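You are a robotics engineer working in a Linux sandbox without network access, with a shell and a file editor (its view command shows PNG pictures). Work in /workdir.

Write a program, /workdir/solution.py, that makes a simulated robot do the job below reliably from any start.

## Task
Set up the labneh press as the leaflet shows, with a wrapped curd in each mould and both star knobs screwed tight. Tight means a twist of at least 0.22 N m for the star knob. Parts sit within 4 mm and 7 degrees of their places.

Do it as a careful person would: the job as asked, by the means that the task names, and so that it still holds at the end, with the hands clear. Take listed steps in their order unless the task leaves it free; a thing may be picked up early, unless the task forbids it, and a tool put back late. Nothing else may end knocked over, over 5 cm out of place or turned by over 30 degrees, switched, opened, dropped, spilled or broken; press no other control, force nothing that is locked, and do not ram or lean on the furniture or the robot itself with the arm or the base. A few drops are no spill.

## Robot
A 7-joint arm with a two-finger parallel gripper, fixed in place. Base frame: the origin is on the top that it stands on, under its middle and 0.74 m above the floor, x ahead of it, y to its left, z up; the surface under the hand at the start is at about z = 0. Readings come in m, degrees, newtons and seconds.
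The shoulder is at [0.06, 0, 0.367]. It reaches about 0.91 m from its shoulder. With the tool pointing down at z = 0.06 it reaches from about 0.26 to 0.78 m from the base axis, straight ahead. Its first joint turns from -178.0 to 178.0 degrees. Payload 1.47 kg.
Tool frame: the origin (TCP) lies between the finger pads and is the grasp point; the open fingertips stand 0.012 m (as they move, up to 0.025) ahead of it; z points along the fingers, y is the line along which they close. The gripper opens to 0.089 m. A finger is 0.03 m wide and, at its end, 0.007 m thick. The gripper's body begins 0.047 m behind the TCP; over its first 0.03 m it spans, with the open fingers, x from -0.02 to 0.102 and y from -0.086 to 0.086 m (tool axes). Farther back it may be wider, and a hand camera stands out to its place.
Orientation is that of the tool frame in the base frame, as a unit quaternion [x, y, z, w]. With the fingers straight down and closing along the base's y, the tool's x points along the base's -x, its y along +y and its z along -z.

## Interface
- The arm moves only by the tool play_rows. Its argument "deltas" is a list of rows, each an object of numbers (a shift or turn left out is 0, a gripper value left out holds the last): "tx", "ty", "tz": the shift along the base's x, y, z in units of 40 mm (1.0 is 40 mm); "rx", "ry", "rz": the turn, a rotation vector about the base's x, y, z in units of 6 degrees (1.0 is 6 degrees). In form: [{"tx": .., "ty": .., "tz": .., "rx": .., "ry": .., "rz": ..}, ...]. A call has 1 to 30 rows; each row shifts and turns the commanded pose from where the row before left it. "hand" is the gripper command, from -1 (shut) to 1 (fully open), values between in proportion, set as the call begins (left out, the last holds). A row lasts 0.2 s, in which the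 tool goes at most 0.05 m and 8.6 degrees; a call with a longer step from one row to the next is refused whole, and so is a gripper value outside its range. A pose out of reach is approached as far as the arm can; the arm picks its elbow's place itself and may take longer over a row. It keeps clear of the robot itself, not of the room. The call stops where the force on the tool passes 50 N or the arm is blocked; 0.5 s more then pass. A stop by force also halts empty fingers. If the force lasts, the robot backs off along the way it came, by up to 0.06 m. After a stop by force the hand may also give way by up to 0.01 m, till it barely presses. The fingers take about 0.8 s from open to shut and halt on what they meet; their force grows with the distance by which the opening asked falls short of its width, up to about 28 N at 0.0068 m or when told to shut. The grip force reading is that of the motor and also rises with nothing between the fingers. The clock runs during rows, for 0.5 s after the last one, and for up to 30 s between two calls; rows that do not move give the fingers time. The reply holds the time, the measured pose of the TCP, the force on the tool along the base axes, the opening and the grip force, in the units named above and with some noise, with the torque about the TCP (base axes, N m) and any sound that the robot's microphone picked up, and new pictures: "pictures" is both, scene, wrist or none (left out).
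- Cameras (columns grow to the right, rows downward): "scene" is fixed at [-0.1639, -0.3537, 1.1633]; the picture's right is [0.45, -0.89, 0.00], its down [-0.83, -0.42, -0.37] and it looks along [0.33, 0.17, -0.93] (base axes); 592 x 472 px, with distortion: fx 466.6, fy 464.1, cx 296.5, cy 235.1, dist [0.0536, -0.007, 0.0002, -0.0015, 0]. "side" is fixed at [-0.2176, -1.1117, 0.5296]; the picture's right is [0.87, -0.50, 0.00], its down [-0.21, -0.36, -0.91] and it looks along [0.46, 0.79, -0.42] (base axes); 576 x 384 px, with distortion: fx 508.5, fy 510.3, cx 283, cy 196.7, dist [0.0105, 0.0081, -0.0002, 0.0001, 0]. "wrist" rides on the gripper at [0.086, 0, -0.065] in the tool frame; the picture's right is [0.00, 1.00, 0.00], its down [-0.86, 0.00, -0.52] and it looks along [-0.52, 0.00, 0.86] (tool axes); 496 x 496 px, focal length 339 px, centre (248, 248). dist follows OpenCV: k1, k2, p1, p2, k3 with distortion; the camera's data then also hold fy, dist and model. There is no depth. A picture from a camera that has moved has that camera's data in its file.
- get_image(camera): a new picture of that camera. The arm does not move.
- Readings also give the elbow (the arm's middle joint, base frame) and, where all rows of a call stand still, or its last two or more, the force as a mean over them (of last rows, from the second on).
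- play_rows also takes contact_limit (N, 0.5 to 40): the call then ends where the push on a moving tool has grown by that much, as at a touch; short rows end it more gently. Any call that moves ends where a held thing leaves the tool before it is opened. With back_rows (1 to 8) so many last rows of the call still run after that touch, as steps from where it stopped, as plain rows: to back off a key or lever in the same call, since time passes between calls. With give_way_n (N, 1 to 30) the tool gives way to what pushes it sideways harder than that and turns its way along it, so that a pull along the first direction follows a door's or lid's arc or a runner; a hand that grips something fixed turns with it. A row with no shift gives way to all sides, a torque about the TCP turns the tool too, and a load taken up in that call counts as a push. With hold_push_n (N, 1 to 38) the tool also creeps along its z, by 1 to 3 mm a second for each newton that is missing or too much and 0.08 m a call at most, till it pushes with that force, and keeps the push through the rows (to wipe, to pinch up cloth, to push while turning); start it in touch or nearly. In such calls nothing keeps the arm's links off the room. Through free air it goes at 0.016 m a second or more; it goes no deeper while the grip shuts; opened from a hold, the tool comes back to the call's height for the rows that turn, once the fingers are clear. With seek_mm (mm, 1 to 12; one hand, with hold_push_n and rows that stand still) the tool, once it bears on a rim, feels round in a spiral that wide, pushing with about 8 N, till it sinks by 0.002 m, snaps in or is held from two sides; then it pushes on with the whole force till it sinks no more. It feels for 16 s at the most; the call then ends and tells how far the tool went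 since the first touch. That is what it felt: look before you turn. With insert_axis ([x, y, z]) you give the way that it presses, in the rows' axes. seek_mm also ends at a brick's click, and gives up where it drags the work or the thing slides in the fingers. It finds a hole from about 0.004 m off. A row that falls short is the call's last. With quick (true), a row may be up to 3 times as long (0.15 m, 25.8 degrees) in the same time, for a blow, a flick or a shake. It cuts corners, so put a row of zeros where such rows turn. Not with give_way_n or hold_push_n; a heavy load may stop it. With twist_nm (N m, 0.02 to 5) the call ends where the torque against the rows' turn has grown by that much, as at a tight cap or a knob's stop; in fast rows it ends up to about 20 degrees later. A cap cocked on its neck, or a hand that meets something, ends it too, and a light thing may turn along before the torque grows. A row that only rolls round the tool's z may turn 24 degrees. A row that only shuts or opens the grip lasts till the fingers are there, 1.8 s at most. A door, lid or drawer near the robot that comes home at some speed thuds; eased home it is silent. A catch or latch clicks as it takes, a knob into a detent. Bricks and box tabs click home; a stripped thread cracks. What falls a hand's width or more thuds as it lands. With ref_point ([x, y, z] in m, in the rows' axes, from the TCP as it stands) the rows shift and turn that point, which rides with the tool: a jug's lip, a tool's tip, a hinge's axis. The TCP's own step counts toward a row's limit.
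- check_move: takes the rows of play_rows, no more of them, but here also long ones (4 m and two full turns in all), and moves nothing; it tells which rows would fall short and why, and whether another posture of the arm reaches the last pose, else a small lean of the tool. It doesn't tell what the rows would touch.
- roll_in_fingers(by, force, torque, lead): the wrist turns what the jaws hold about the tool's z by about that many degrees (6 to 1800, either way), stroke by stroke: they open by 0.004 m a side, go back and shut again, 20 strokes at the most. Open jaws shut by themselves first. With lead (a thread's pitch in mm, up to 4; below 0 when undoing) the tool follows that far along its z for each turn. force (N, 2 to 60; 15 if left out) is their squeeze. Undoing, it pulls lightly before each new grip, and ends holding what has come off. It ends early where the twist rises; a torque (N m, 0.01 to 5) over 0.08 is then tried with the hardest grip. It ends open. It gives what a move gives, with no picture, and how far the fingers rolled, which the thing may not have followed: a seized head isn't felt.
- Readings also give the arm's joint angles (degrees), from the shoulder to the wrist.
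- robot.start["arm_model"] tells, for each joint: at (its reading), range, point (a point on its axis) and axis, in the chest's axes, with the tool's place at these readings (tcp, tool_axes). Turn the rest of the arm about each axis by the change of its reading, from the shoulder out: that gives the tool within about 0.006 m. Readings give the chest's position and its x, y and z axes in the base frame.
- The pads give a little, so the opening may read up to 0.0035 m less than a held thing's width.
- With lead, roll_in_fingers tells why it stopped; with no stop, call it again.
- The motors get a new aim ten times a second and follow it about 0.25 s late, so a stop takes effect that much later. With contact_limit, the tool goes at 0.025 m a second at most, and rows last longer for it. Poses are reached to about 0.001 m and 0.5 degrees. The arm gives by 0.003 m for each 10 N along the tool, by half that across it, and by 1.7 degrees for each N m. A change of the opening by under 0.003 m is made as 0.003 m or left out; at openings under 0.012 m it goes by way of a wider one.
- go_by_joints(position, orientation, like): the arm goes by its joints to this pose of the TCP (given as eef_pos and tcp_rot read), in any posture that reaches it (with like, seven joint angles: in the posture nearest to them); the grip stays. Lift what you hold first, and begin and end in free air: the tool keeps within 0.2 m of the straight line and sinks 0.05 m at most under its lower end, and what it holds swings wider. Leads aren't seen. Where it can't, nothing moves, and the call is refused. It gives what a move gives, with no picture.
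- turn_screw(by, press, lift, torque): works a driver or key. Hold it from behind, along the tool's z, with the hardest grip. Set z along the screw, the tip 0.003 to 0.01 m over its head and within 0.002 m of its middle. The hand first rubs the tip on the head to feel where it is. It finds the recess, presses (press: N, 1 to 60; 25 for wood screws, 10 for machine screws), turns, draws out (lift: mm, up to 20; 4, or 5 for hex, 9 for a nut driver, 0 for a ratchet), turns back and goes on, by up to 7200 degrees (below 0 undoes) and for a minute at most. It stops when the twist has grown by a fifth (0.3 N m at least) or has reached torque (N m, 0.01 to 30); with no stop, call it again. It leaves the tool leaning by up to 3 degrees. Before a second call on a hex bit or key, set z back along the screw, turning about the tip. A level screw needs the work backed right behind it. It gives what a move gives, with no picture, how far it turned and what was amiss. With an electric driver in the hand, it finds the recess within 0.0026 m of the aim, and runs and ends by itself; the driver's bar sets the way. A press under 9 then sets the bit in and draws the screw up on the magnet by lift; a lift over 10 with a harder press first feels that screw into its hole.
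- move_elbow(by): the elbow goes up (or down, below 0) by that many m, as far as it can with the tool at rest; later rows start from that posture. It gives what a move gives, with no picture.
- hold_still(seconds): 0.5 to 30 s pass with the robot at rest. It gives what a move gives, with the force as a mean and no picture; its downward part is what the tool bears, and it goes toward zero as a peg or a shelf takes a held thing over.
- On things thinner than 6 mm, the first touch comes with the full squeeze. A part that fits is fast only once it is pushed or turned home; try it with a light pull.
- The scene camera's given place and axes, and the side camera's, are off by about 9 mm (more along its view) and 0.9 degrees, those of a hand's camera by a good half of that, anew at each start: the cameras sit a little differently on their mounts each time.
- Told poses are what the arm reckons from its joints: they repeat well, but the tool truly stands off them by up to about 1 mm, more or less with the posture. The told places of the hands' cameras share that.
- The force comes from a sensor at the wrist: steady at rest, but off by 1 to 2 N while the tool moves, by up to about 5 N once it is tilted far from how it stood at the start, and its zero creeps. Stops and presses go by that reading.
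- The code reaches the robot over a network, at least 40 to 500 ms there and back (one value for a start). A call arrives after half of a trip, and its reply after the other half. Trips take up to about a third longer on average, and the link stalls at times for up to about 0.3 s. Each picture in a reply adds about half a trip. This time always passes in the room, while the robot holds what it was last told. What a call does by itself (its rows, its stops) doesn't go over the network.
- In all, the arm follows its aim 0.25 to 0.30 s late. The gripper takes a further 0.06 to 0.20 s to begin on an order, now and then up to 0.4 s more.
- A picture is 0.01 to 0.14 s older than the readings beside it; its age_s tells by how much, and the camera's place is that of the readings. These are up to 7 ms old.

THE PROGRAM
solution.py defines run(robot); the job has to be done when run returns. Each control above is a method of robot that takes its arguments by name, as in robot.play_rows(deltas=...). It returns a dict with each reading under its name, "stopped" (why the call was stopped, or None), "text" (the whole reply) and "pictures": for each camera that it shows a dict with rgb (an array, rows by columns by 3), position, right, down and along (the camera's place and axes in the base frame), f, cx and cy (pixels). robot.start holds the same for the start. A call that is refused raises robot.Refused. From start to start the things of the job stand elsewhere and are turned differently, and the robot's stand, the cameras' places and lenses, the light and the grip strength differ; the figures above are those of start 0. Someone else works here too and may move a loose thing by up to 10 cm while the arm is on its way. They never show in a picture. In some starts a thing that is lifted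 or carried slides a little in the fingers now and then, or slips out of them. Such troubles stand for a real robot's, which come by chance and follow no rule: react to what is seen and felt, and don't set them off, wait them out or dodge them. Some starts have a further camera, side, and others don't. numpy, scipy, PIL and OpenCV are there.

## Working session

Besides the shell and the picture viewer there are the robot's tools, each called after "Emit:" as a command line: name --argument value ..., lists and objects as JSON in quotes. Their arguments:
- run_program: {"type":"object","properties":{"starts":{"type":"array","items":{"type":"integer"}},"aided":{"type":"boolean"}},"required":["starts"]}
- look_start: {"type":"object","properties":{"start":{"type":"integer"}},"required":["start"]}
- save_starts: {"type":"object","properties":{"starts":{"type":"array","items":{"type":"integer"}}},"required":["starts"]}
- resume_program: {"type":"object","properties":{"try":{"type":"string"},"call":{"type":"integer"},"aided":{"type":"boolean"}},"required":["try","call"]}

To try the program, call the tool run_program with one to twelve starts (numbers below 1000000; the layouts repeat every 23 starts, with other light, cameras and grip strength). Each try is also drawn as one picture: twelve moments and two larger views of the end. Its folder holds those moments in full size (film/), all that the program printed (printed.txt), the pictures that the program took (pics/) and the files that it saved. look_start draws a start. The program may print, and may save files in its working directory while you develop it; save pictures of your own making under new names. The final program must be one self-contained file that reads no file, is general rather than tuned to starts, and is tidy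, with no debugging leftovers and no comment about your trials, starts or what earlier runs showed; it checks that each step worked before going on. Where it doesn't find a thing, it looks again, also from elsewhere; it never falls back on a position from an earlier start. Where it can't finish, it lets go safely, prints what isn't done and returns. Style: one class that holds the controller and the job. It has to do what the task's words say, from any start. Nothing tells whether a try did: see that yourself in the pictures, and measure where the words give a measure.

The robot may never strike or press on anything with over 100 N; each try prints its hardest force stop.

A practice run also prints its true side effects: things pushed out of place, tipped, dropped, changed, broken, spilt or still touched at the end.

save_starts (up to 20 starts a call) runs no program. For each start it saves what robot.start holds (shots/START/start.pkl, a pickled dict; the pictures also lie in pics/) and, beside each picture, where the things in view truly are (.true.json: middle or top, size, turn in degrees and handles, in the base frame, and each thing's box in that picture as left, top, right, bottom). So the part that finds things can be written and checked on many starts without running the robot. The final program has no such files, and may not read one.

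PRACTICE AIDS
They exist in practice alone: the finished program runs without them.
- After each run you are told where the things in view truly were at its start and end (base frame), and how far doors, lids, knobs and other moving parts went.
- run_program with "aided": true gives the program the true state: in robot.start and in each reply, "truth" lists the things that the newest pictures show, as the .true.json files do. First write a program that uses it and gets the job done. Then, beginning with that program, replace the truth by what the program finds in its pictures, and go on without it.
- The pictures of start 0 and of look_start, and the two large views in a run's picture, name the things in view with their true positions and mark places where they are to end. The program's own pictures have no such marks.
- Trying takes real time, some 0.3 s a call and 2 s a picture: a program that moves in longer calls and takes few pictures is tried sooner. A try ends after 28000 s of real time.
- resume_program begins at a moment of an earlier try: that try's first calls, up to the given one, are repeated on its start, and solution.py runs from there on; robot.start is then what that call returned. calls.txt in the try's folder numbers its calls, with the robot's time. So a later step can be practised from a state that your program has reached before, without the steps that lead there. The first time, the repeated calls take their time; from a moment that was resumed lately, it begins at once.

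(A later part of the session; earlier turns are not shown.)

```bash
cd /workdir && cat p2_see.py
```

```text
    # ------------------------------------------------------------------ pictures

    def digest(self, picture, place, gap):
        """A wrist picture with the tool's pose, its edges and a colour class for each pixel."""
        tool = np.eye(4)
        axes = Rotation.from_matrix(np.c_[picture["right"], picture["down"], picture["along"]]).as_matrix()
        tool[:3, :3], tool[:3, 3] = axes @ CAMERA[:3, :3].T, place
        image = cv2.GaussianBlur(picture["rgb"].astype(np.float32), (0, 0), 0.7)
        gain = float(np.exp(np.clip(4.5 - self.usual_wood[2], 0, 0.8)))
        view = SimpleNamespace(tool=tool, gap=gap, image=image * gain, focal=picture["f"],
                               centre=np.array([picture["cx"], picture["cy"]]) - 0.5)
        logs = np.log(cv2.GaussianBlur(image, (0, 0), 0.7) + 4)
        view.tone = np.dstack([logs[..., 0] - logs[..., 1], logs[..., 1] - logs[..., 2], logs.mean(2)])
        across, down = (cv2.Sobel(view.image, cv2.CV_32F, dx, 1 - dx) / 8 for dx in (1, 0))
        tensor = np.dstack([(across * across).sum(2), (across * down).sum(2), (down * down).sum(2)])
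        view.tensor = cv2.GaussianBlur(tensor, (0, 0), 1.0)
        self.classify(view)
        return view

    def classify(self, view):
        """Gives each pixel a colour class, by how it differs from the table's wood in that view."""
        red, yellow, _ = np.moveaxis(view.tone - self.usual_wood, 2, 0)
        brown = (red > -0.13) & (red < 0.23) & (yellow > -0.2) & (yellow - red < 0.09)
        if brown.mean() > 0.04:
            self.wood_tone = np.median(view.tone[brown], axis=0)
        red, yellow, light = np.moveaxis(view.tone - self.wood_tone, 2, 0)
        classes = np.select([red - yellow > 0.2, (yellow - red > 0.11) & (yellow > 0), red > -0.14, light > 0.28],
                            [RED, TAN, WOOD, LIGHT], DARK).astype(np.uint8)
        fingers = [apply(view.tool, finger.corners) for finger in hand_model(round(view.gap * 1000)).fingers]
        view.aloft = self.hide(classes, view, fingers)
        view.aground = self.hide(view.aloft, view, [STAND[0].corners])

    def learn_wood(self, views):
        """Takes the wood's colour in the room's light from the table before the robot."""
        tones = []
        for view in views:
            table = np.zeros_like(view.aground)
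            self.paint(table, view, block((0.2, 0.5), (-0.4, 0.3), (0,)))
            tones.append(view.tone[(table > 0) & (view.aground != HIDDEN)])
        self.usual_wood = np.median(np.concatenate(tones), axis=0)
        for view in views:
            self.classify(view)

    def project(self, view, points):
        camera = view.tool @ self.mount
        local = (points - camera[:3, 3]) @ camera[:3, :3]
        return local[..., :2] / np.maximum(local[..., 2:], 0.01) * view.focal + view.centre

    def paint(self, mask, view, corners):
        """Marks the part of the picture that a convex body covers."""
        pixels = np.clip(self.project(view, corners), -5000, 5000).astype(np.int32)
        cv2.fillConvexPoly(mask, cv2.convexHull(pixels), 1)

    def hide(self, classes, view, bodies):
        """The colour classes without what these convex bodies cover."""
        hidden = np.zeros_like(classes)
        for corners in bodies:
            self.paint(hidden, view, corners)
        return np.where(cv2.dilate(hidden, np.ones((7, 7), np.uint8)) > 0, HIDDEN, classes).astype(np.uint8)

    @staticmethod
    def classes_for(view, z):
        """A view's colour classes for things at this height; low ones may lie behind the robot's stand."""
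        return view.aloft if z > 0.05 else view.aground

    def classes_at(self, view, points, z):
        pixels = np.clip(self.project(view, points), -9, 9999).astype(np.float32)
        return cv2.remap(self.classes_for(view, z), pixels[..., 0], pixels[..., 1], cv2.INTER_NEAREST,
                         borderValue=HIDDEN)

    # ------------------------------------------------------------------ outlines

    def outline(self, thing, pose, view, others=()):
        """Visible points of a thing's silhouette and rims, in its own frame, with their normals in the picture."""
        form = thing.form
        eye = (view.tool @ self.mount)[:3, 3]
        loops = [body.corners[cv2.convexHull(self.project(view, apply(pose, body.corners)).astype(np.float32),
                                             returnPoints=False)[:, 0]] for body in form.solids]
        if (eye - apply(pose, (0, 0, form.height))) @ pose[:3, 2] > 0:
            loops += form.rims
        points, normals, owners = [], [], []
        for index, loop in enumerate(loops):
            loop = np.r_[loop, loop[:1]]
            pixels = self.project(view, apply(pose, loop))
            steps = np.diff(pixels, axis=0)
            run = np.r_[0, np.cumsum(np.linalg.norm(steps, axis=1) + 1e-9)]
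            marks = np.linspace(0, run[-1], int(np.clip(run[-1] / 3, 12, 260)), endpoint=False) + 0.01
            legs = np.searchsorted(run, marks).clip(1, len(steps)) - 1
            points.append(np.stack([np.interp(marks, run, loop[:, k]) for k in range(3)], 1))
            normals.append(steps[legs, ::-1] * [1, -1] / np.diff(run)[legs, None])
            owners.append(np.full(len(marks), index))
        points, normals, owners = map(np.concatenate, (points, normals, owners))
        world = apply(pose, points)
        seen = self.classes_at(view, world[None], pose[2, 3])[0] != HIDDEN
        for index, body in enumerate(form.solids):
            seen &= (owners == index) | ~self.blocks(body, form.hollow, pose, world, eye)
        for other in others:
            for body in other.form.solids:
                seen &= ~self.blocks(body, other.form.hollow, other.pose, world, eye)
        return points[seen], normals[seen], seen.mean()

    @staticmethod
    def blocks(body, hollow, pose, points, eye):
        """Which of the points a convex body hides from the eye. A hollow one is open at the top."""
        back = np.linalg.inv(pose)
        near = apply(back, points) @ body.faces[:, :3].T + body.faces[:, 3] + 0.0002
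        far = apply(back, eye) @ body.faces[:, :3].T + body.faces[:, 3]
        crossing = near / np.where(abs(near - far) < 1e-9, 1e-9, near - far)
        enter = np.where(far < near, crossing, 0).max(1).clip(0)
        leave = np.where(far > near, crossing, 1)
        through_top = hollow & (enter == 0) & (body.faces[leave.argmin(1), 2] > 0.6)
        return (enter < leave.min(1).clip(max=1)) & ~through_top

    @staticmethod
    def nudged(pose, pivot, axes, step):
        """The pose shifted and turned about a pivot by a step given along these axes."""
        return frame(pivot + axes @ step[:3], axes @ step[3:]) @ shifted(pose, -pivot)

    def sweep(self, thing, pose, views, ranges, axes=np.eye(3), others=()):
        """Of the poses on a grid of steps round this one, the one that lies best on edges, and how well."""
        steps = np.array(list(product(*ranges)), float)
        pivot = apply(pose, (0, 0, thing.form.height / 2))
        turns = Rotation.from_rotvec(steps[:, 3:] @ axes.T, degrees=True).as_matrix()
        scores, count = np.zeros(len(steps)), 1
        for view in views:
            points, normals, _ = self.outline(thing, pose, view, others)
            if len(points) < 10:
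                continue
            every = len(points) // 150 + 1
            arms, (nx, ny) = apply(pose, points[::every]) - pivot, normals[::every].T
            moved = arms @ turns.transpose(0, 2, 1) + (pivot + steps[:, :3] @ axes.T)[:, None]
            pixels = np.clip(self.project(view, moved), -9, 9999).astype(np.float32)
            tensor = cv2.remap(view.tensor, pixels[..., 0], pixels[..., 1], cv2.INTER_LINEAR)
            strength = np.sqrt((tensor * np.c_[nx * nx, 2 * nx * ny, ny * ny]).sum(2).clip(0))
            scores += (strength / (strength + 10)).sum(1)
            count += len(arms)
        size = (abs(steps) / (abs(steps).max(0) + 1e-9)).max(1)
        best = np.argmax(scores * (1 - 0.04 * size) - 1e-6 * size)
        return self.nudged(pose, pivot, axes, steps[best]), scores[best] / count

    @staticmethod
    def find_edges(view, pixels, normals, reach):
        """How far along each normal the nearest clear edge lies, and whether there is one."""
        offsets = np.arange(-reach - 1, reach + 1.01, 0.5)
        lines = pixels[:, None] + offsets[:, None] * normals[:, None]
        colours = np.dstack([map_coordinates(view.image[..., k], [lines[..., 1], lines[..., 0]], order=1,
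                                             mode="nearest") for k in range(3)])
        slope = np.linalg.norm(colours[:, 2:] - colours[:, :-2], axis=2)
        before, at, after = slope[:, :-2], slope[:, 1:-1], slope[:, 2:]
        offsets = offsets[2:-2]
        merit = np.where((at >= before) & (at > after) & (at > 6), at / (1 + (offsets / reach) ** 2), 0)
        best = np.arange(len(pixels)), merit.argmax(1)
        bend = np.minimum(before[best] - 2 * at[best] + after[best], -1e-6)
        return offsets[best[1]] + 0.25 * (before[best] - after[best]) / bend, merit[best] > 0

    def fit(self, thing, pose, views, spread, axes=np.eye(3), others=(), reaches=(4, 3, 2, 2), calibrate=False):
        """Draws a thing's outline onto the edges. Returns the pose and the share of the outline that lies on one.

        spread says how far the pose may be off, along and about the axes. With calibrate, the
        camera's place on the hand is fitted as well.
        """
        spread = np.r_[spread, np.array([0.006] * 3 + [0.8] * 3) * calibrate] + 1e-8
        total, support = np.zeros(12), 0.0
        for reach in reaches:
            pivot = apply(pose, (0, 0, thing.form.height / 2))
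            slopes, errors, count = [], [], 0
            for view in views:
                points, normals, _ = self.outline(thing, pose, view, others)
                if len(points) < 10:
                    continue
                count += len(points)
                world, camera = apply(pose, points), view.tool @ self.mount
                offsets, found = self.find_edges(view, self.project(view, world), normals, reach)
                local = (world - camera[:3, 3]) @ camera[:3, :3]
                pull = np.c_[normals, -(normals * local[:, :2]).sum(1) / local[:, 2]] * view.focal / local[:, 2:]
                push = pull @ camera[:3, :3].T
                slopes.append(np.c_[push @ axes, np.radians(np.cross(world - pivot, push) @ axes),
                                    -pull, -np.radians(np.cross(local, pull))][found])
                errors.append(offsets[found])
            if sum(map(len, errors)) < 10:
                return pose, 0.0
            slopes, errors = np.concatenate(slopes) * spread, np.concatenate(errors)
            step = np.zeros(12)
            for scale in (reach, reach / 2, reach / 4, reach / 4):
                weighted = slopes.T * 0.3 / (1 + ((errors - slopes @ step) / scale) ** 2)
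                step = np.linalg.solve(weighted @ slopes + np.eye(12), weighted @ errors - total)
            support = np.sum(abs(errors - slopes @ step) < 1.0) / count
            total += step
            step = step * spread
            pose = self.nudged(pose, pivot, axes, step[:6])
            self.mount = self.mount @ frame(step[6:9], step[9:])
        return pose, support

    def colour_match(self, thing, pose, views, others=()):
        """The share of the thing's silhouette that has its colour, and how much of that colour lies round it."""
        form, inside, around = thing.form, [], []
        for view in views:
            classes = self.classes_for(view, pose[2, 3])
            mask, hidden = np.zeros_like(classes), (classes == HIDDEN).astype(np.uint8)
            for body in form.solids:
                self.paint(mask, view, apply(pose, body.corners))
            for other in others:
                if other.pose[2, 3] > pose[2, 3] + 0.001:
                    for body in other.form.solids:
                        self.paint(hidden, view, apply(other.pose, body.corners))
            band = cv2.dilate(mask, np.ones((11, 11), np.uint8)) - cv2.dilate(mask, np.ones((5, 5), np.uint8))
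            for pixels, region in ((inside, mask), (around, band)):
                pixels.append(np.isin(classes[(region > 0) & (hidden == 0)], form.colours))
        return tuple(np.concatenate(pixels).sum() / (sum(map(len, pixels)) + 1) for pixels in (inside, around))

    # ------------------------------------------------------------------ finding things

    def top_map(self, views, z, cell, middle, span):
        """For each cell of a level grid, how many views see each colour class there."""
        ticks = np.arange(-span, span, cell)
        xs, ys = np.meshgrid(middle[0] + ticks, middle[1] + ticks)
        grid = np.dstack([xs, ys, np.full_like(xs, z)])
        votes = np.zeros((*xs.shape, 6), np.float32)
        for view in views:
            votes += np.eye(6, dtype=np.float32)[self.classes_at(view, grid, z)]
        votes[..., HIDDEN] = 0
        return grid, votes / np.maximum(votes.sum(2, keepdims=True), 1)

    def find_table(self, views):
        """The corners of the wooden top."""
        grid, votes = self.top_map(views, 0, 0.005, (0.3, 0), 0.95)
        wood = cv2.morphologyEx((votes[..., WOOD] > 0.3).astype(np.uint8), cv2.MORPH_OPEN, np.ones((5, 5), np.uint8))
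        _, labels, stats, _ = cv2.connectedComponentsWithStats(wood)
        points = grid[labels == 1 + stats[1:, cv2.CC_STAT_AREA].argmax()][:, :2].astype(np.float32)
        self.table = cv2.approxPolyDP(cv2.convexHull(points), 0.012, True)[:, 0]

    def inset(self, place):
        """How far a place lies within the table's edge and from the robot's foot."""
        within = cv2.pointPolygonTest(self.table, (float(place[0]), float(place[1])), True)
        return min(within, np.hypot(*place[:2]) - 0.12)

    def blobs(self, kind, views, middle, span):
        """Poses at which a patch of the kind's colour and size stands out from what lies round it."""
        form = SHAPES[kind]
        body = form.solids[0]
        cell = float(np.clip(form.radius / 14, 0.002, 0.008))
        z = 0 if kind == "leaflet" else body.corners[:, 2].mean()
        grid, votes = self.top_map(views, z, cell, middle, span)
        colour, known = votes[..., list(form.colours)].sum(2), votes.sum(2)
        half, rim = int(form.radius / cell) + 8, 9
        yaws = np.arange(0, 180, 6) if form.radius > 0.05 else [0]
        scores = []
        for yaw in yaws:
            inner = np.zeros((2 * half + 1,) * 2, np.float32)
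            corners = apply(frame(turn=(0, 0, yaw)), body.corners)[:, :2] / cell + half
            cv2.fillConvexPoly(inner, cv2.convexHull(corners.round().astype(np.int32)), 1)
            outer = cv2.dilate(inner, cv2.getStructuringElement(cv2.MORPH_ELLIPSE, (rim + 4,) * 2))
            outer -= cv2.dilate(inner, np.ones((3, 3), np.uint8))
            shares = [cv2.filter2D(colour, -1, k) / np.maximum(cv2.filter2D(known, -1, k), 0.6 * k.sum())
                      for k in (inner, outer)]
            scores.append(shares[0] - shares[1])
        score, turn = np.max(scores, axis=0), np.argmax(scores, axis=0)
        peaks = np.argwhere((score > 0.25) & (score >= cv2.dilate(score, np.ones((half,) * 2, np.uint8))))
        peaks = sorted(map(tuple, peaks), key=lambda peak: -score[peak])
        margin = -0.03 if kind == "leaflet" else 0.005
        return [frame((*grid[peak][:2], 0), (0, 0, yaws[turn[peak]])) for peak in peaks
                if self.inset(grid[peak]) > margin][:8]

    def neighbours(self, thing):
        """The things that may hide part of this one."""
        if self.held:
            self.held.pose = self.tool @ self.held.in_hand
        return [other for other in self.things if other is not thing and other.kind not in ("leaflet", "slate")
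                and distance(other.pose, thing.pose) < 0.08 + other.form.radius + thing.form.radius]

    def measure(self, thing, views, slack=0.008):
        """Measures a thing that is near its believed pose. Returns the pose and a quality from 0 to 1."""
        form, pose, others = thing.form, thing.pose, self.neighbours(thing)
        views = [view for view in views if self.outline(thing, pose, view, others)[2] > 0.12]
        if not views:
            return pose, 0.0
        shifts = np.linspace(-slack, slack, 17)
        yaws = np.arange(-4, 4.1, 1) if form.radius > 0.05 else [0]
        starts = [pose @ frame(turn=(0, 0, yaw)) for yaw in (range(-30, 30, 10) if form.period == 60 else [0])]
        pose = max((self.sweep(thing, start, views, (shifts, shifts, [0], [0], [0], yaws), others=others)
                    for start in starts), key=lambda swept: swept[1])[0]
        return self.rate(thing, pose, views, (0.005, 0.005, 0, 0, 0, 5 * bool(form.period)), others)

    def rate(self, thing, pose, views, spread, others, axes=np.eye(3)):
        """The fitted pose, and a quality from how its outline and colour agree with the views."""
        pose, support = self.fit(thing, pose, views, spread, axes, others)
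        inside, around = self.colour_match(thing, pose, views, others)
        on_wood = apply(pose, thing.form.corners)[:, 2].min() < 0.015 and thing.kind != "leaflet"
        return pose, support * inside * (1 - around * on_wood)

    @staticmethod
    def attitudes(thing):
        """The ways in which a thing may be turned when it stands, leans on another or has fallen over."""
        form, yaw = thing.form, yaw_of(thing.pose)
        for tilt in (0, *((7, 14) if form.radius > 0.05 else (14, 28)), *form.rests):
            count = 1 + int(14 * abs(np.sin(np.radians(tilt))) ** 0.5)
            for heading in np.arange(count) * 360 / count:
                for spin in range(0, 60, 15) if form.period == 60 else [yaw - heading]:
                    yield frame(turn=(0, 0, heading)) @ frame(turn=(0, tilt, 0)) @ frame(turn=(0, 0, spin))

    def measure_askew(self, thing, views):
        """Measures a thing that may lie higher or lower than believed, in any attitude."""
        form, others = thing.form, self.neighbours(thing)
        middle, steps = frame((0, 0, form.height / 2)), np.linspace(-0.012, 0.012, 9)
        place = frame((thing.pose @ middle)[:3, 3])
        swept = sorted((self.sweep(thing, place @ attitude @ np.linalg.inv(middle), views,
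                                   (steps, steps, steps, [0], [0], [0]), others=others)
                        for attitude in self.attitudes(thing)), key=lambda result: -result[1])
        spread, rated = (0.004, 0.004, 0.004, 10, 10, 10 * bool(form.period)), []
        for pose, _ in swept[:8]:
            pose = self.fit(thing, pose, views, spread, pose[:3, :3], others, (6, 5, 4))[0]
            pose, quality = self.rate(thing, pose, views, spread, others, pose[:3, :3])
            explained = sum(len(self.outline(thing, pose, view, others)[0]) for view in views)
            rated.append((quality * np.sqrt(explained), pose, quality))
        _, pose, quality = max(rated, key=lambda result: result[0])
        if form.reversible and tilt_of(pose) > 90:
            pose = self.reverse(pose, form)
        props = [other.kind for other in self.things if other is not thing and self.overlaps(thing, other, 0.003)]
        if tilt_of(pose) < (3.5 if props else 15):
            pose = frame((pose @ middle)[:3, 3], (0, 0, yaw_of(pose))) @ np.linalg.inv(middle)
        low = apply(pose, form.corners)[:, 2].min()
        above = low - SHAPES["slate"].height * ("slate" in props and low > 0.004)
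        return shifted(pose, (0, 0, -above * (above < (0.004 if props else 0.02)))), quality

    @staticmethod
    def reverse(pose, form):
        """The same place, with the thing's other end taken as its top."""
        return pose @ frame((0, 0, form.height)) @ DOWN

    def detect(self, kinds, views, middle=(0.3, 0), span=0.9, slack=0.008):
        """Things of these kinds that the views show standing on the table, the surest first."""
        found = []
        for kind in kinds:
            for pose in self.blobs(kind, views, middle, span):
                if kind == "leaflet" and pose[:2, 1] @ pose[:2, 3] < 0:
                    pose = pose @ frame(turn=(0, 0, 180))
                thing = new_thing(kind, pose)
                if not self.taken(thing):
                    thing.pose, thing.quality = self.measure(thing, views, 0.024 if kind == "leaflet" else slack)
                    found.append(thing)
        return sorted(found, key=lambda thing: -thing.quality)

    @staticmethod
    def overlaps(first, second, margin=0.0):
        """Whether either thing's middle lies over the other, or with a margin, whether they come that near."""
        def depth(over, under):
            footprint = cv2.convexHull(apply(under.pose, under.form.corners)[:, :2].astype(np.float32))
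            inside = cv2.pointPolygonTest(footprint, tuple(map(float, over.pose[:2, 3])), True)
            return inside + (margin and margin + min(over.form.radius, 0.03))
        return max(depth(first, second), depth(second, first)) > 0

    def taken(self, thing):
        """Whether a thing would stand where a known one does; all but dark things may lie on the slate."""
        pairs = [sorted((thing, other), key=lambda one: one.kind == "slate") for other in self.things]
        return any(self.overlaps(upper, lower) for upper, lower in pairs
                   if lower.kind != "slate" or DARK in upper.form.colours)

    def all_of(self, kind):
        return [thing for thing in self.things if thing.kind == kind]

    def take_stock(self, kinds, views, **where):
        """Adds what the views show of these kinds to the known things."""
        for thing in self.detect([kind for kind in kinds if len(self.all_of(kind)) < COUNTS[kind]], views, **where):
            if thing.quality > 0.2 and len(self.all_of(thing.kind)) < COUNTS[thing.kind] and not self.taken(thing):
                self.things.append(thing)
```

```bash
cd /workdir && cat p3_move.py
```

```text
    # ------------------------------------------------------------------ moving

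    def read(self, reply):
        self.reply, self.gap, self.joints = reply, reply["finger_gap"], np.array(reply["joint angles"])
        self.tool = frame(reply["eef_pos"], Rotation.from_quat(reply["tcp_rot"]).as_rotvec(degrees=True))
        return reply

    def play(self, rows, **options):
        try:
            reply = self.read(self.robot.play_rows(deltas=rows, **options))
        except self.robot.Refused as refusal:
            raise Trouble(f"a move was refused: {refusal}") from None
        if self.held and "left the tool" in (reply["stopped"] or ""):
            raise Trouble(f"the {self.held.kind} has slipped from the fingers")
        return reply

    @staticmethod
    def row(shift, turn):
        units = np.r_[np.divide(shift, 0.04), np.divide(turn, 6)]
        return dict(zip(("tx", "ty", "tz", "rx", "ry", "rz"), units.tolist()))

    def rows(self, poses):
        """The rows that lead from where the tool is through these poses."""
        return [self.row((after - before)[:3, 3], turn_between(before, after))
                for before, after in zip([self.tool, *poses], poses)]

    def follow(self, poses, **options):
        """Goes through the poses and comes to rest. Returns why it was stopped, if it was."""
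        for first in range(0, len(poses), 25):
            leg = line(self.tool, poses[first], 0.048, 8.3) + poses[first + 1:first + 25]
            stopped = self.play(self.rows(leg) + [{}] * 3, **options)["stopped"]
            if stopped or distance(self.tool, leg[-1]) > 0.02 or np.linalg.norm(turn_between(self.tool, leg[-1])) > 8:
                return stopped or SHORT
        return None

    def move(self, pose, step=0.02, **options):
        return self.follow(line(self.tool, pose, step), **options)

    def aim(self, pose):
        """Goes to a pose more exactly than one move does."""
        for _ in range(3):
            stopped = self.move(pose)
            if stopped:
                raise Trouble(f"the arm was stopped: {stopped}")
            if np.hypot(*(self.tool - pose)[:2, 3]) < 0.0004:
                break

    def set_gap(self, gap):
        self.play([{}], hand=float(np.clip(2 * gap / OPEN - 1, -1, 1)))

    def look(self):
        reply = self.play([{}], pictures="wrist")
        return self.digest(reply["pictures"]["wrist"], self.tool[:3, 3], self.gap)

    def clearance(self, tool, gap, load=None, skip=None):
        """The least room between the room's things and the hand at this pose, with its load."""
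        hand = hand_model(round(gap * 1000))
        points, needs = [[wrist_of(tool)], apply(tool, hand.points)], [[0.065], hand.room]
        if load:
            points.append(apply(tool @ load.in_hand, load.form.skin))
            needs.append(np.zeros(len(points[-1])))
        points, needs = np.concatenate(points), np.concatenate(needs)
        bodies = [(thing.pose, body) for thing in self.things if thing is not self.held and thing is not skip
                  for body in thing.form.solids] + [(np.eye(4), body) for body in STAND + self.room]
        least = 0.05
        for pose, body in bodies:
            corners = apply(pose, body.corners)
            near = np.maximum(corners.min(0) - points, points - corners.max(0)).max(1) - needs < least
            near[0] &= body is not STAND[-1]  # the arm itself keeps its wrist off its column
            if near.any():
                beyond = (points[near] - pose[:3, 3]) @ pose[:3, :3] @ body.faces[:, :3].T + body.faces[:, 3]
                least = min(least, (beyond.max(1) - needs[near]).min())
        return least

    @staticmethod
    def lowest(tool, gap, load=None):
        """The height of the lowest point of the hand and its load."""
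        hand = hand_model(round(gap * 1000))
        low = (apply(tool, hand.points)[:, 2] - hand.room).min()
        return min(low, apply(tool @ load.in_hand, load.form.corners)[:, 2].min()) if load else low

    def room_at(self, tool):
        """The least room round the hand, as it is now and with what it holds, at this pose."""
        return min(self.clearance(tool, self.gap, self.held), self.lowest(tool, self.gap, self.held))

    def draw_clear(self):
        """Raises the hand till it and its load are clear of everything."""
        poses = [shifted(self.tool, (0, 0, rise)) for rise in np.arange(0.02, 0.11, 0.02)]
        self.move(next((pose for pose in poses if self.room_at(pose) > ROOM), poses[-1]), 0.005, contact_limit=12)

    def route(self, goal, nearest):
        """The lowest clear way to a pose that goes round the first joint no nearer than this, or None."""
        start, end = to_polar(self.tool), to_polar(goal)
        if not self.wrist_side():
            start[3] = wrap(start[3] + self.joints[6]) - self.joints[6]
        ways = [[start, end]] if distance(self.tool, goal) < 0.06 else []
        for floor in np.arange(0.07, 0.33, 0.035):
            tops = [key + np.eye(6)[2] * max(0.0, floor - self.lowest(from_polar(key), self.gap, self.held))
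                    for key in (start, end)]
            inner = [np.r_[np.clip(top[0], nearest, 0.62), top[1:]] for top in tops]
            ways += [[start, *inner, end], [start, tops[0], *inner, tops[1], end]]
        for keys in ways:
            poses = [pose for first, second in zip(keys, keys[1:]) if abs(second - first).max() > 1e-6
                     for pose in arc(first, second)] or [goal]
            steps = (pose for before, after in zip([self.tool, *poses], poses) for pose in line(before, after, 0.02))
            if all(self.room_at(pose) > min(ROOM, 0.12 * distance(pose, self.tool), 0.12 * distance(pose, goal))
                   for pose in steps):
                return poses
        return None

    def reaches(self, poses, further=()):
        """Whether the arm can follow a way and then go straight on through some more poses."""
        poses = poses[::-(len(poses) // (30 - len(further)) + 1)][::-1] + list(further)
        try:
            return "would fall short" not in self.robot.check_move(deltas=self.rows(poses))
        except self.robot.Refused:
            return False

    def travel(self, goal, further=()):
        """Goes to a pose if there is a clear way and the further poses can be reached from it."""
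        close_in = min(to_polar(pose)[0] for pose in (self.tool, goal)) < 0.3
        ways = (self.route(goal, nearest) for nearest in ((0.24, 0.33) if close_in else (0.24,)))
        poses = next((way for way in ways if way and self.reaches(way, further)), None)
        if not poses:
            return False
        behind = [self.tool, *poses]
        stopped = self.follow(poses)
        if stopped == SHORT:
            reached = np.argmin([distance(pose, self.tool) for pose in behind])
            self.follow(behind[reached::-1][:5])
        elif stopped:
            raise Trouble(f"the arm was stopped on its way: {stopped}")
        return not stopped

    def tool_at(self, joints):
        """The tool's pose at these joint angles."""
        arm, pose = self.arm, frame(SHOULDER * [0, 0, 1])
        for point, axis, change in zip(arm.point, arm.axis, joints - arm.at):
            pose = pose @ frame(point, axis * change) @ frame(-point)
        return pose @ frame(arm.tcp, Rotation.from_matrix(arm.tool_axes.T).as_rotvec(degrees=True))

    def wrist_side(self):
        """0 in the usual posture; 1 or -1 with the wrist turned over, which reaches nearer to the robot."""
        return np.sign(self.joints[4]) * (self.joints[5] < 0 and abs(self.joints[4]) > 90)

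    def contorted(self):
        """Whether the elbow or the wrist has swung far out of the arm's plane."""
        return max(abs(self.joints[[2, 4]])) > 50

    def steer(self, joints):
        """Leads the arm by rows toward these joint angles, till its wrist has them."""
        for _ in range(8):
            change = joints - self.joints
            if abs(change[4:6]).max() < 10:
                return
            change *= min(1, 30 / abs(change).max())
            mend = self.tool @ np.linalg.inv(self.tool_at(self.joints))
            poses = [mend @ self.tool_at(self.joints + change * share) for share in np.arange(1, 9) / 8]
            if min(map(self.room_at, poses)) < ROOM or self.follow(poses):
                raise Trouble("the wrist has no room to turn over")

    def flip_wrist(self, side, gate, end):
        """Takes the sixth joint through zero, on the way by a gate to an end posture."""
        mirror, swing = np.resize((side, 1), 7), np.eye(7)[0] * to_polar(self.tool)[1]
        self.steer(gate * mirror + swing)
        self.steer(np.r_[self.joints[:5], np.sign(end[5]) * 35, self.joints[6]])
        self.steer(end * mirror + swing)

    def raise_elbow(self):
        """Brings the arm into its plane, in steps small enough to foresee its way; stretched, it passes higher."""
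        joints = ELBOW_UP + np.eye(7)[0] * to_polar(self.tool)[1]
        shares = np.linspace(0, 1, 4 * int(abs(joints - self.joints).max() / 50) + 5)[1:, None]
        for stretch in (0, 15, 30, 45):
            way = self.joints + (joints - self.joints) * shares - np.eye(7)[3] * stretch * np.sin(np.pi * shares)
            tools = [self.tool_at(angles) for angles in way]
            if min(map(self.room_at, tools)) > 2 * ROOM:
                break
        else:
            return
        for angles, tool in zip(way[3::4], tools[3::4]):
            turn = Rotation.from_matrix(tool[:3, :3]).as_quat()
            with suppress(self.robot.Refused):
                self.read(self.robot.go_by_joints(position=tool[:3, 3].tolist(), orientation=turn.tolist(),
                                                  like=angles.tolist()))
        self.play([{}] * 2)

    def take_posture(self, side, bearing):
        """Puts the wrist to this side, high over the table. A long swing begins with the elbow up."""
        if not self.wrist_side() and abs(bearing - to_polar(self.tool)[1]) > SWING:
            self.take_posture(0, to_polar(self.tool)[1])
        key = to_polar(self.tool)
        for gate in ((0.27, bearing, 0.27, 0, 0, 0), (0.27, key[1], 0.27, 0, 0, 0),
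                     (np.clip(key[0], 0.24, 0.5), key[1], 0.27, *key[3:])):
            if self.travel(from_polar(gate)):
                break
        if self.wrist_side() not in (0, side):
            self.flip_wrist(self.wrist_side(), FLIP_BACK, ELBOW_UP)
        if not self.wrist_side():
            self.raise_elbow()
            if side:
                self.flip_wrist(side, FLIP_OVER, WRIST_OVER)

    def postures_for(self, pose):
        """The wrist's sides with which to try for a pose, the best first; None is the arm as it stands."""
        radius, bearing, z = to_polar(pose)[:3]
        over = [1, -1] if bearing < 0 else [-1, 1]
        if radius < 0.205 and z > 0.14:
            return [None, *over, 0] if self.wrist_side() else [*over, 0]
        sides = [0, *over] if radius < 0.3 else [0]
        easy = self.held or not self.contorted() and abs(bearing - to_polar(self.tool)[1]) < SWING
        return [None, *sides] if easy or distance(self.tool, pose) < 0.06 else sides

    def travel_to_one(self, options, what, skip=0):
        """Goes to the first option that can be reached, in another posture if need be, and returns it.

        An option has a pose and further poses that have to be reachable from there. So many of
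        the postures are skipped at first. An elbow that has swung right round is brought back.
        """
        sides = self.postures_for(options[0].pose) if options else []
        for side in islice(cycle(sides), skip, skip + len(sides)):
            if side is not None:
                self.take_posture(side, to_polar(options[0].pose)[1])
            option = next((option for option in options if self.travel(option.pose, option.further)), None)
            if option and (side is not None or self.wrist_side() or abs(self.joints[2]) < 95):
                return option
        raise Trouble(f"{what} is out of reach")

    @staticmethod
    def best(options, count):
        return sorted(options, key=lambda option: option.cost)[:count]

    @staticmethod
    def strain(tool):
        """How awkward a pose is for the arm."""
        key = to_polar(tool)
        if np.linalg.norm(wrist_of(tool) - SHOULDER) > 0.645 or abs(key[3]) > 160:
            return np.inf
        return abs(key[3]) / 90 + np.hypot(*key[4:]) / 10

    def eye_pose(self, target, reach, spin, inward=0.0):
        """The tool's pose from which the camera looks at a point from this far."""
        pose = from_polar((0, to_polar(frame(target))[1], 0, spin, 0, inward))
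        return shifted(pose, target - apply(pose @ self.mount, (0, 0, reach)))
```

```bash
cd /workdir && sed -n 1,290p p4_job.py
```

```text
    # ------------------------------------------------------------------ looking round

    def scan(self, poses, count=None):
        """Pictures from those of these poses that can be reached."""
        return list(islice((self.look() for pose in poses if self.travel(pose)), count))

    def overview(self, turn):
        """Pictures of the whole table, from stands that are swung round by this much."""
        return self.scan(from_polar(np.add(key, (0, turn, 0, 0, 0, 0))) for key in SURVEY)

    def look_round(self, point, reach):
        """Up to three pictures of a point from different sides."""
        if self.contorted() and not self.held:
            self.take_posture(0, to_polar(frame(point))[1])
        stands = ((0, -30), (-70, 0), (70, 0), (0, 10), (-50, -30), (50, -30), (-40, 20), (40, 20), (0, -50))
        return self.scan((self.eye_pose(point, reach, spin, inward) for spin, inward in stands), 3)

    def survey(self):
        """Looks over the table, calibrates the camera on the press base and finds the things."""
        self.travel(from_polar((0.38, to_polar(self.tool)[1], 0.36, 0, 0, 0)))
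        views = []
        for turn in (0, 20, -20):
            views += self.overview(turn)
            self.learn_wood(views)
            self.find_table(views)
            for kind in ("leaflet", "base"):
                self.take_stock([kind], views, slack=0.016)
            if len(self.things) == 2:
                break
        else:
            raise Failure("the press base or the leaflet is not to be seen")
        self.base = self.all_of("base")[0]
        self.find_walls()
        close = self.calibrate(views)
        for thing in self.things:
            thing.pose = self.measure(thing, close if thing is self.base else views)[0]
        self.take_stock(COUNTS, views + close)

    def find_walls(self):
        """Keeps the hand from the wall behind the leaflet and from what stands beside the table."""
        middle, size, yaw = cv2.minAreaRect(self.table)
        for quarter in range(4):
            side = frame((*middle, 0), (0, 0, yaw + 90 * quarter))
            wall = side[:2, 0] @ self.all_of("leaflet")[0].pose[:2, 1] > 0.7
            edge = size[quarter % 2] / 2 + (0 if wall else 0.05)
            self.room.append(solid(apply(side, block((edge, edge + 1), (-2, 2), (-0.1, 2 if wall else 0.15)))))

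    def calibrate(self, views):
        """Fits the camera's place on the hand to pictures of the press base from all round."""
        base, level = self.base, (0.005, 0.005, 0, 0, 0, 3)
        stands = ((0, -30), (-55, 0), (-125, -8), (-90, -20), (0, 0), (55, 0), (125, -8), (90, -20),
                  (100, 25), (50, 20), (0, 20), (-50, 20), (-100, 25), (-130, 35), (130, 35))
        middle = apply(base.pose, (0, 0, SLAB_TOP))
        poses = [self.eye_pose(middle, 0.33, *stand) for stand in stands]
        close = self.scan((pose for pose in poses if to_polar(pose)[0] > 0.24), 8)
        base.pose = self.fit(base, base.pose, views + close, level, reaches=(12, 9, 6, 4), calibrate=True)[0]
        base.pose, support = self.fit(base, base.pose, close, level, calibrate=True)
        log("calibrated", len(close), round(support, 2))
        if len(close) < 3 or support < 0.4:
            raise Failure("the camera could not be calibrated on the press base")
        return close

    def study(self, thing):
        """Measures a thing that may lean on another or have fallen over. Returns whether it is there."""
        views = self.look_round(apply(thing.pose, (0, 0, thing.form.height / 2)), 0.26)
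        pose, quality = self.measure_askew(thing, views)
        self.note("study", thing, pose, views, quality)
        if quality > 0.3:
            thing.pose, thing.unsure = pose, False
        return quality > 0.3

    def candidates(self, kind, lost):
        """Things that may be a missing one, first round where it was lost and then all over the table."""
        if lost:
            if lost.placed:
                yield new_thing(kind, lost.pose)
            place = lost.pose[:3, 3] * [1, 1, 0]
            yield from self.detect([kind], self.look_round(place, 0.36), middle=place, span=0.25)[:3]
        for turn in (0, 20, -20):
            yield from self.detect([kind], self.overview(turn))[:3]

    def search(self, kind, lost=None):
        """Finds a missing thing and adds it to the known ones."""
        self.set_gap(OPEN)
        for thing in self.candidates(kind, lost):
            self.note("candidate", thing, q=thing.quality)
            if thing.quality > 0.04 and self.study(thing):
                self.things.append(thing)
                return thing
        raise Failure(f"a {kind} is not to be seen")

    def find_press(self):
        """Measures the press base anew, and shifts all that is on it along."""
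        before = self.base.pose
        views = self.look_round(apply(before, (0, 0, SLAB_TOP)), 0.38)
        parts = [(thing, np.linalg.inv(before) @ thing.pose) for thing in self.things if thing.placed]
        measured = []
        for pose in [before, *self.blobs("base", views, before[:3, 3], 0.3)[:2]]:
            self.base.pose = pose @ frame(turn=(0, 0, 180 * (pose[:3, 0] @ before[:3, 0] < 0)))
            measured.append(self.measure(self.base, views, 0.016))
        pose, quality = max(measured, key=lambda result: result[1])
        self.note("press", self.base, pose, views, quality)
        self.base.pose = pose if quality > 0.25 else before
        for thing, on_base in parts:
            thing.pose = self.base.pose @ on_base

    # ------------------------------------------------------------------ picking up

    @staticmethod
    def grasps(kind, lean, cant=0):
        """The tool's poses that hold a part, in its frame, leaning about the line of closing and canted across it."""
        part = PARTS[kind]
        heel = 0.011 * np.clip(lean / 24, -1, 1)
        tip = part.tip + np.sin(np.radians(np.abs([lean, cant]))) @ (0.015 - abs(heel), part.width / 2 + 0.01)
        return [frame(turn=(0, 0, yaw)) @ frame((part.spot[0], y, tip)) @ DOWN @ frame(turn=(cant, lean, 0))
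                @ frame((heel, 0, -tip_lead(part.width)))
                for yaw, y in product(part.yaws, {part.spot[1], -part.spot[1]})]

    @staticmethod
    def waist_grasps(thing):
        """The tool's poses that hold a fallen part by its waist, in its frame."""
        height, width = PARTS[thing.kind].waist
        heading = np.degrees(np.arctan2(thing.pose[1, 2], thing.pose[0, 2]))
        waist = np.linalg.inv(thing.pose) @ frame(apply(thing.pose, (0, 0, height)), (0, 0, heading))
        rolls = range(0, 180, 30) if tilt_of(thing.pose) > 165 else (0, 22, -22)
        return [frame(turn=(0, 0, roll)) @ waist @ frame(turn=(0, 0, yaw)) @ DOWN
                @ frame(turn=(0, lean, 0)) @ frame((0, 0, 0.007 - tip_lead(width)))
                for roll, yaw, lean in product(rolls, (0, 180), range(LEAN_RANGE[0], LEAN_RANGE[1] + 1, 15))]

    @staticmethod
    def righting(thing, in_hand):
        """The tool's lean that sets a held part most nearly upright, and the tilt that is then left."""
        lean = np.degrees(np.arctan2(in_hand[0, 2], -in_hand[2, 2]))
        if SHAPES[thing.kind].reversible:
            lean = wrap(lean - np.mean(LEAN_RANGE), 180) + np.mean(LEAN_RANGE)
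        return np.clip(lean, *LEAN_RANGE), abs(lean - np.clip(lean, *LEAN_RANGE))

    def grasp_options(self, thing, grasps, width):
        """The best of these grasps that have room."""
        options, back = [], frame((0, 0, -0.06))
        for grasp in grasps:
            tool = thing.pose @ grasp
            if self.strain(tool) < np.inf and self.lowest(tool, width) > 0.001:
                gap = width + PARTS[thing.kind].spare
                room = min(self.clearance(pose, gap, skip=thing) for pose in (tool, tool @ back))
                cost = self.strain(tool) - 100 * min(room, 0.02) + self.righting(thing, np.linalg.inv(grasp))[1] / 5
                if room > 0.0015:
                    options.append(SimpleNamespace(cost=cost, pose=tool @ back, further=[tool], grasp=grasp,
                                                   width=width))
        return self.best(options, 5)

    def approach(self, thing):
        """Brings the open hand over a part and measures it from there. Returns the grasp and its width."""
        part = PARTS[thing.kind]
        for _ in range(4):
            options = []
            if tilt_of(thing.pose) < 50:
                for lean in (0, 12, -12, 24, -24, 36, -36):
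                    options += self.grasp_options(thing, self.grasps(thing.kind, lean), part.width)
            if thing.kind == "bar":
                for cant in (12, -12, 20, -20):
                    options += self.grasp_options(thing, self.grasps("bar", 0, cant), part.width)
            if tilt_of(thing.pose) > 20 and part.waist:
                options += self.grasp_options(thing, self.waist_grasps(thing), part.waist[1])
            option = self.travel_to_one(options, f"the {thing.kind}")
            self.set_gap(option.width + part.spare)
            before, view = thing.pose, self.look()
            pose, quality = self.measure(thing, [view], 0.012)
            self.note("hover", thing, pose, [view], quality)
            if quality < (0.1 if thing.troubles else 0.25):
                raise Trouble(f"the {thing.kind} is not where it was")
            thing.pose = pose
            if distance(before, pose) < 0.008 and np.linalg.norm(turn_between(before, pose)) < 12:
                break
        return option.grasp, option.width

    def pick(self, thing):
        """Takes a part and lifts it. Returns whether it is held straight."""
        if thing.unsure or any(self.overlaps(thing, slate, 0.01) for slate in self.all_of("slate")):
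            self.study(thing)
        grasp, width = self.approach(thing)
        tool = thing.pose @ grasp
        self.move(tool @ frame((0, 0, -0.055)))
        if self.move(tool, 0.005, contact_limit=6) and distance(self.tool, tool) > 0.003:
            raise Trouble(f"the fingers met something at the {thing.kind}")
        thing.in_hand = np.linalg.inv(grasp)
        thing.in_hand[[0, 2], 3] = (np.linalg.inv(self.tool) @ thing.pose)[[0, 2], 3]
        self.grip(thing, width)
        view, straight = self.look(), tilt_of(grasp @ DOWN) < 1 and tilt_of(thing.pose) < 4
        if straight and thing.kind in ("tray", "mould", "bar"):
            self.trim_camera(view)
        seen, thing.clarity = self.see_held(view, thing.in_hand)
        self.note("held", thing, view.tool @ seen, [view], thing.clarity)
        log("   bias", ((seen - thing.in_hand)[:3, 3] * 1000).round(2), turn_between(thing.in_hand, seen).round(2))
        if not self.gripping() or thing.clarity < 0.2 or not -0.012 < self.gap - width < 0.005:
            self.let_go()
            raise Trouble(f"the {thing.kind} is not in the fingers")
        thing.seems = np.linalg.inv(thing.in_hand) @ seen
        gripped, way = self.tool, -self.tool[:3, 2] if thing.pose[2, 3] < 0.02 else np.eye(3)[2]
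        if self.move(shifted(gripped, 0.045 * way), 0.005, contact_limit=8):
            self.move(gripped, 0.005, contact_limit=12)
            self.let_go()
            raise Trouble(f"the {thing.kind} does not come up freely")
        return straight

    def grip(self, thing, width):
        """Shuts the fingers on a part; on a curd in small steps, and only till they hold it."""
        if thing.kind == "curd":
            for gap in np.arange(width + 0.003, width - 0.011, -0.0032):
                self.set_gap(gap)
                if self.reply["grip_force"] > CURD_GRIP:
                    break
            corners, across, squeeze = thing.form.corners, thing.in_hand[1, :3], 1 - (self.gap + 0.001) / width
            thing.form = shape((LIGHT,), [solid(corners - squeeze * np.outer(corners @ across, across))])
        else:
            self.set_gap(0)
        if thing.kind == "bar":  # canted fingers turn it square to their pads
            cant = wrap(np.degrees(np.arctan2(*thing.in_hand[[2, 1], 1])), 180)
            middle = apply(thing.in_hand, (0, 0, thing.form.height / 2))
            thing.in_hand = self.nudged(thing.in_hand, middle, np.eye(3), np.array([0, 0, 0, -cant, 0, 0]))
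        self.held = thing

    def gripping(self):
        """Whether the fingers' opening and force tell that they hold something."""
        return self.gap > 0.0004 and self.reply["grip_force"] > (0.6 if self.held.kind == "curd" else 5)

    def let_go(self):
        """Opens the fingers a little wider than the part that they held."""
        thing, self.held = self.held, None
        thing.form = SHAPES[thing.kind]
        self.set_gap(max(self.gap, PARTS[thing.kind].width) + 0.012)

    def trim_camera(self, view):
        """Corrects the camera's place by the held part: the fingers centre a round one and square a long one."""
        thing, turn = self.held, 2 * bool(self.held.form.period)
        seen, support = self.see_held(view, thing.in_hand, (0.003, 0.003, 0.003, 0, turn, turn), (9, 6, 3, 2))
        log("   centre", round((seen - thing.in_hand)[1, 3] * 1000, 2), turn_between(thing.in_hand, seen).round(2), round(support, 2))
        if support > 0.5 and turn:
            self.mount = frame(turn=turn_between(seen, thing.in_hand) * [0, 0, 1]) @ self.mount
        elif support > 0.5:
            self.mount[1, 3] -= (seen - thing.in_hand)[1, 3]

    def see_held(self, view, in_hand, spread=(0.003, 0.0007, 0.003, 0, 4, 0.5), reaches=(4, 3, 2, 2)):
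        """Where the held part shows in the tool frame, if it is near this pose, and how clearly."""
        pose, support = self.fit(self.held, view.tool @ in_hand, [view], spread, view.tool[:3, :3], (), reaches)
        return np.linalg.inv(view.tool) @ pose, support

    def check_hold(self, view):
        """Follows a slide of the held part in the fingers. Returns whether it was a large one."""
        thing, steps = self.held, np.linspace(-0.014, 0.014, 29)
        before = thing.in_hand @ thing.seems
        unmoved = self.see_held(view, before, np.zeros(6))[1]
        seen, support = self.see_held(view, before)
        swept = self.sweep(thing, view.tool @ before, [view], (steps, [0], steps, [0], np.arange(-15, 16, 3), [0]),
                           view.tool[:3, :3])[0]
        other, other_support = self.see_held(view, np.linalg.inv(view.tool) @ swept)
        log("   supports", round(unmoved, 2), round(support, 2), round(other_support, 2))
        colour, other_colour = (self.colour_match(thing, view.tool @ pose, [view])[0] for pose in (seen, other))
        if other_support > support + 0.15 and other_colour > colour - 0.05:
            seen, support = self.see_held(view, other)
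        self.note("held", thing, view.tool @ seen @ np.linalg.inv(thing.seems), [view], support)
        log("   slide", ((seen - before)[:3, 3] * 1000).round(2), turn_between(before, seen).round(2))
        if not self.gripping() or support < min(0.3, 0.6 * thing.clarity):
            raise Trouble(f"the {thing.kind} has shifted or slipped from the fingers")
        if support < unmoved + 0.12:
            return False
        thing.in_hand = seen @ np.linalg.inv(thing.seems)
        return distance(before, seen) > 0.003 or np.linalg.norm(turn_between(before, seen)) > 3

    # ------------------------------------------------------------------ putting down

    def carry(self, goals, rise, load=None):
        """Brings the held part over one of these poses and returns that pose."""
        thing, options = self.held, []
        wide = max(self.gap, PARTS[thing.kind].width) + 0.012
        for goal in goals:
            tool = goal @ np.linalg.inv(thing.in_hand)
            if self.strain(tool) < np.inf and self.lowest(tool, self.gap) > 0.0005:
                room = min(self.clearance(shifted(tool, (0, 0, z)), gap, load)
                           for z, gap in product((0, rise), (self.gap, wide)))
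                if room > 0:
                    options.append(SimpleNamespace(cost=self.strain(tool) - 100 * min(room, 0.03), goal=goal,
                                                   pose=shifted(tool, (0, 0, rise + 0.02)),
                                                   further=[shifted(tool, (0, 0, -0.012))]))
        return self.travel_to_one(self.best(options, 10), f"the place for the {thing.kind}").goal

    def free_spots(self):
        """The places on the table that have the most room for the held part, near ones first."""
        taken = np.concatenate([apply(thing.pose, thing.form.skin) for thing in self.things if thing is not self.held])
```

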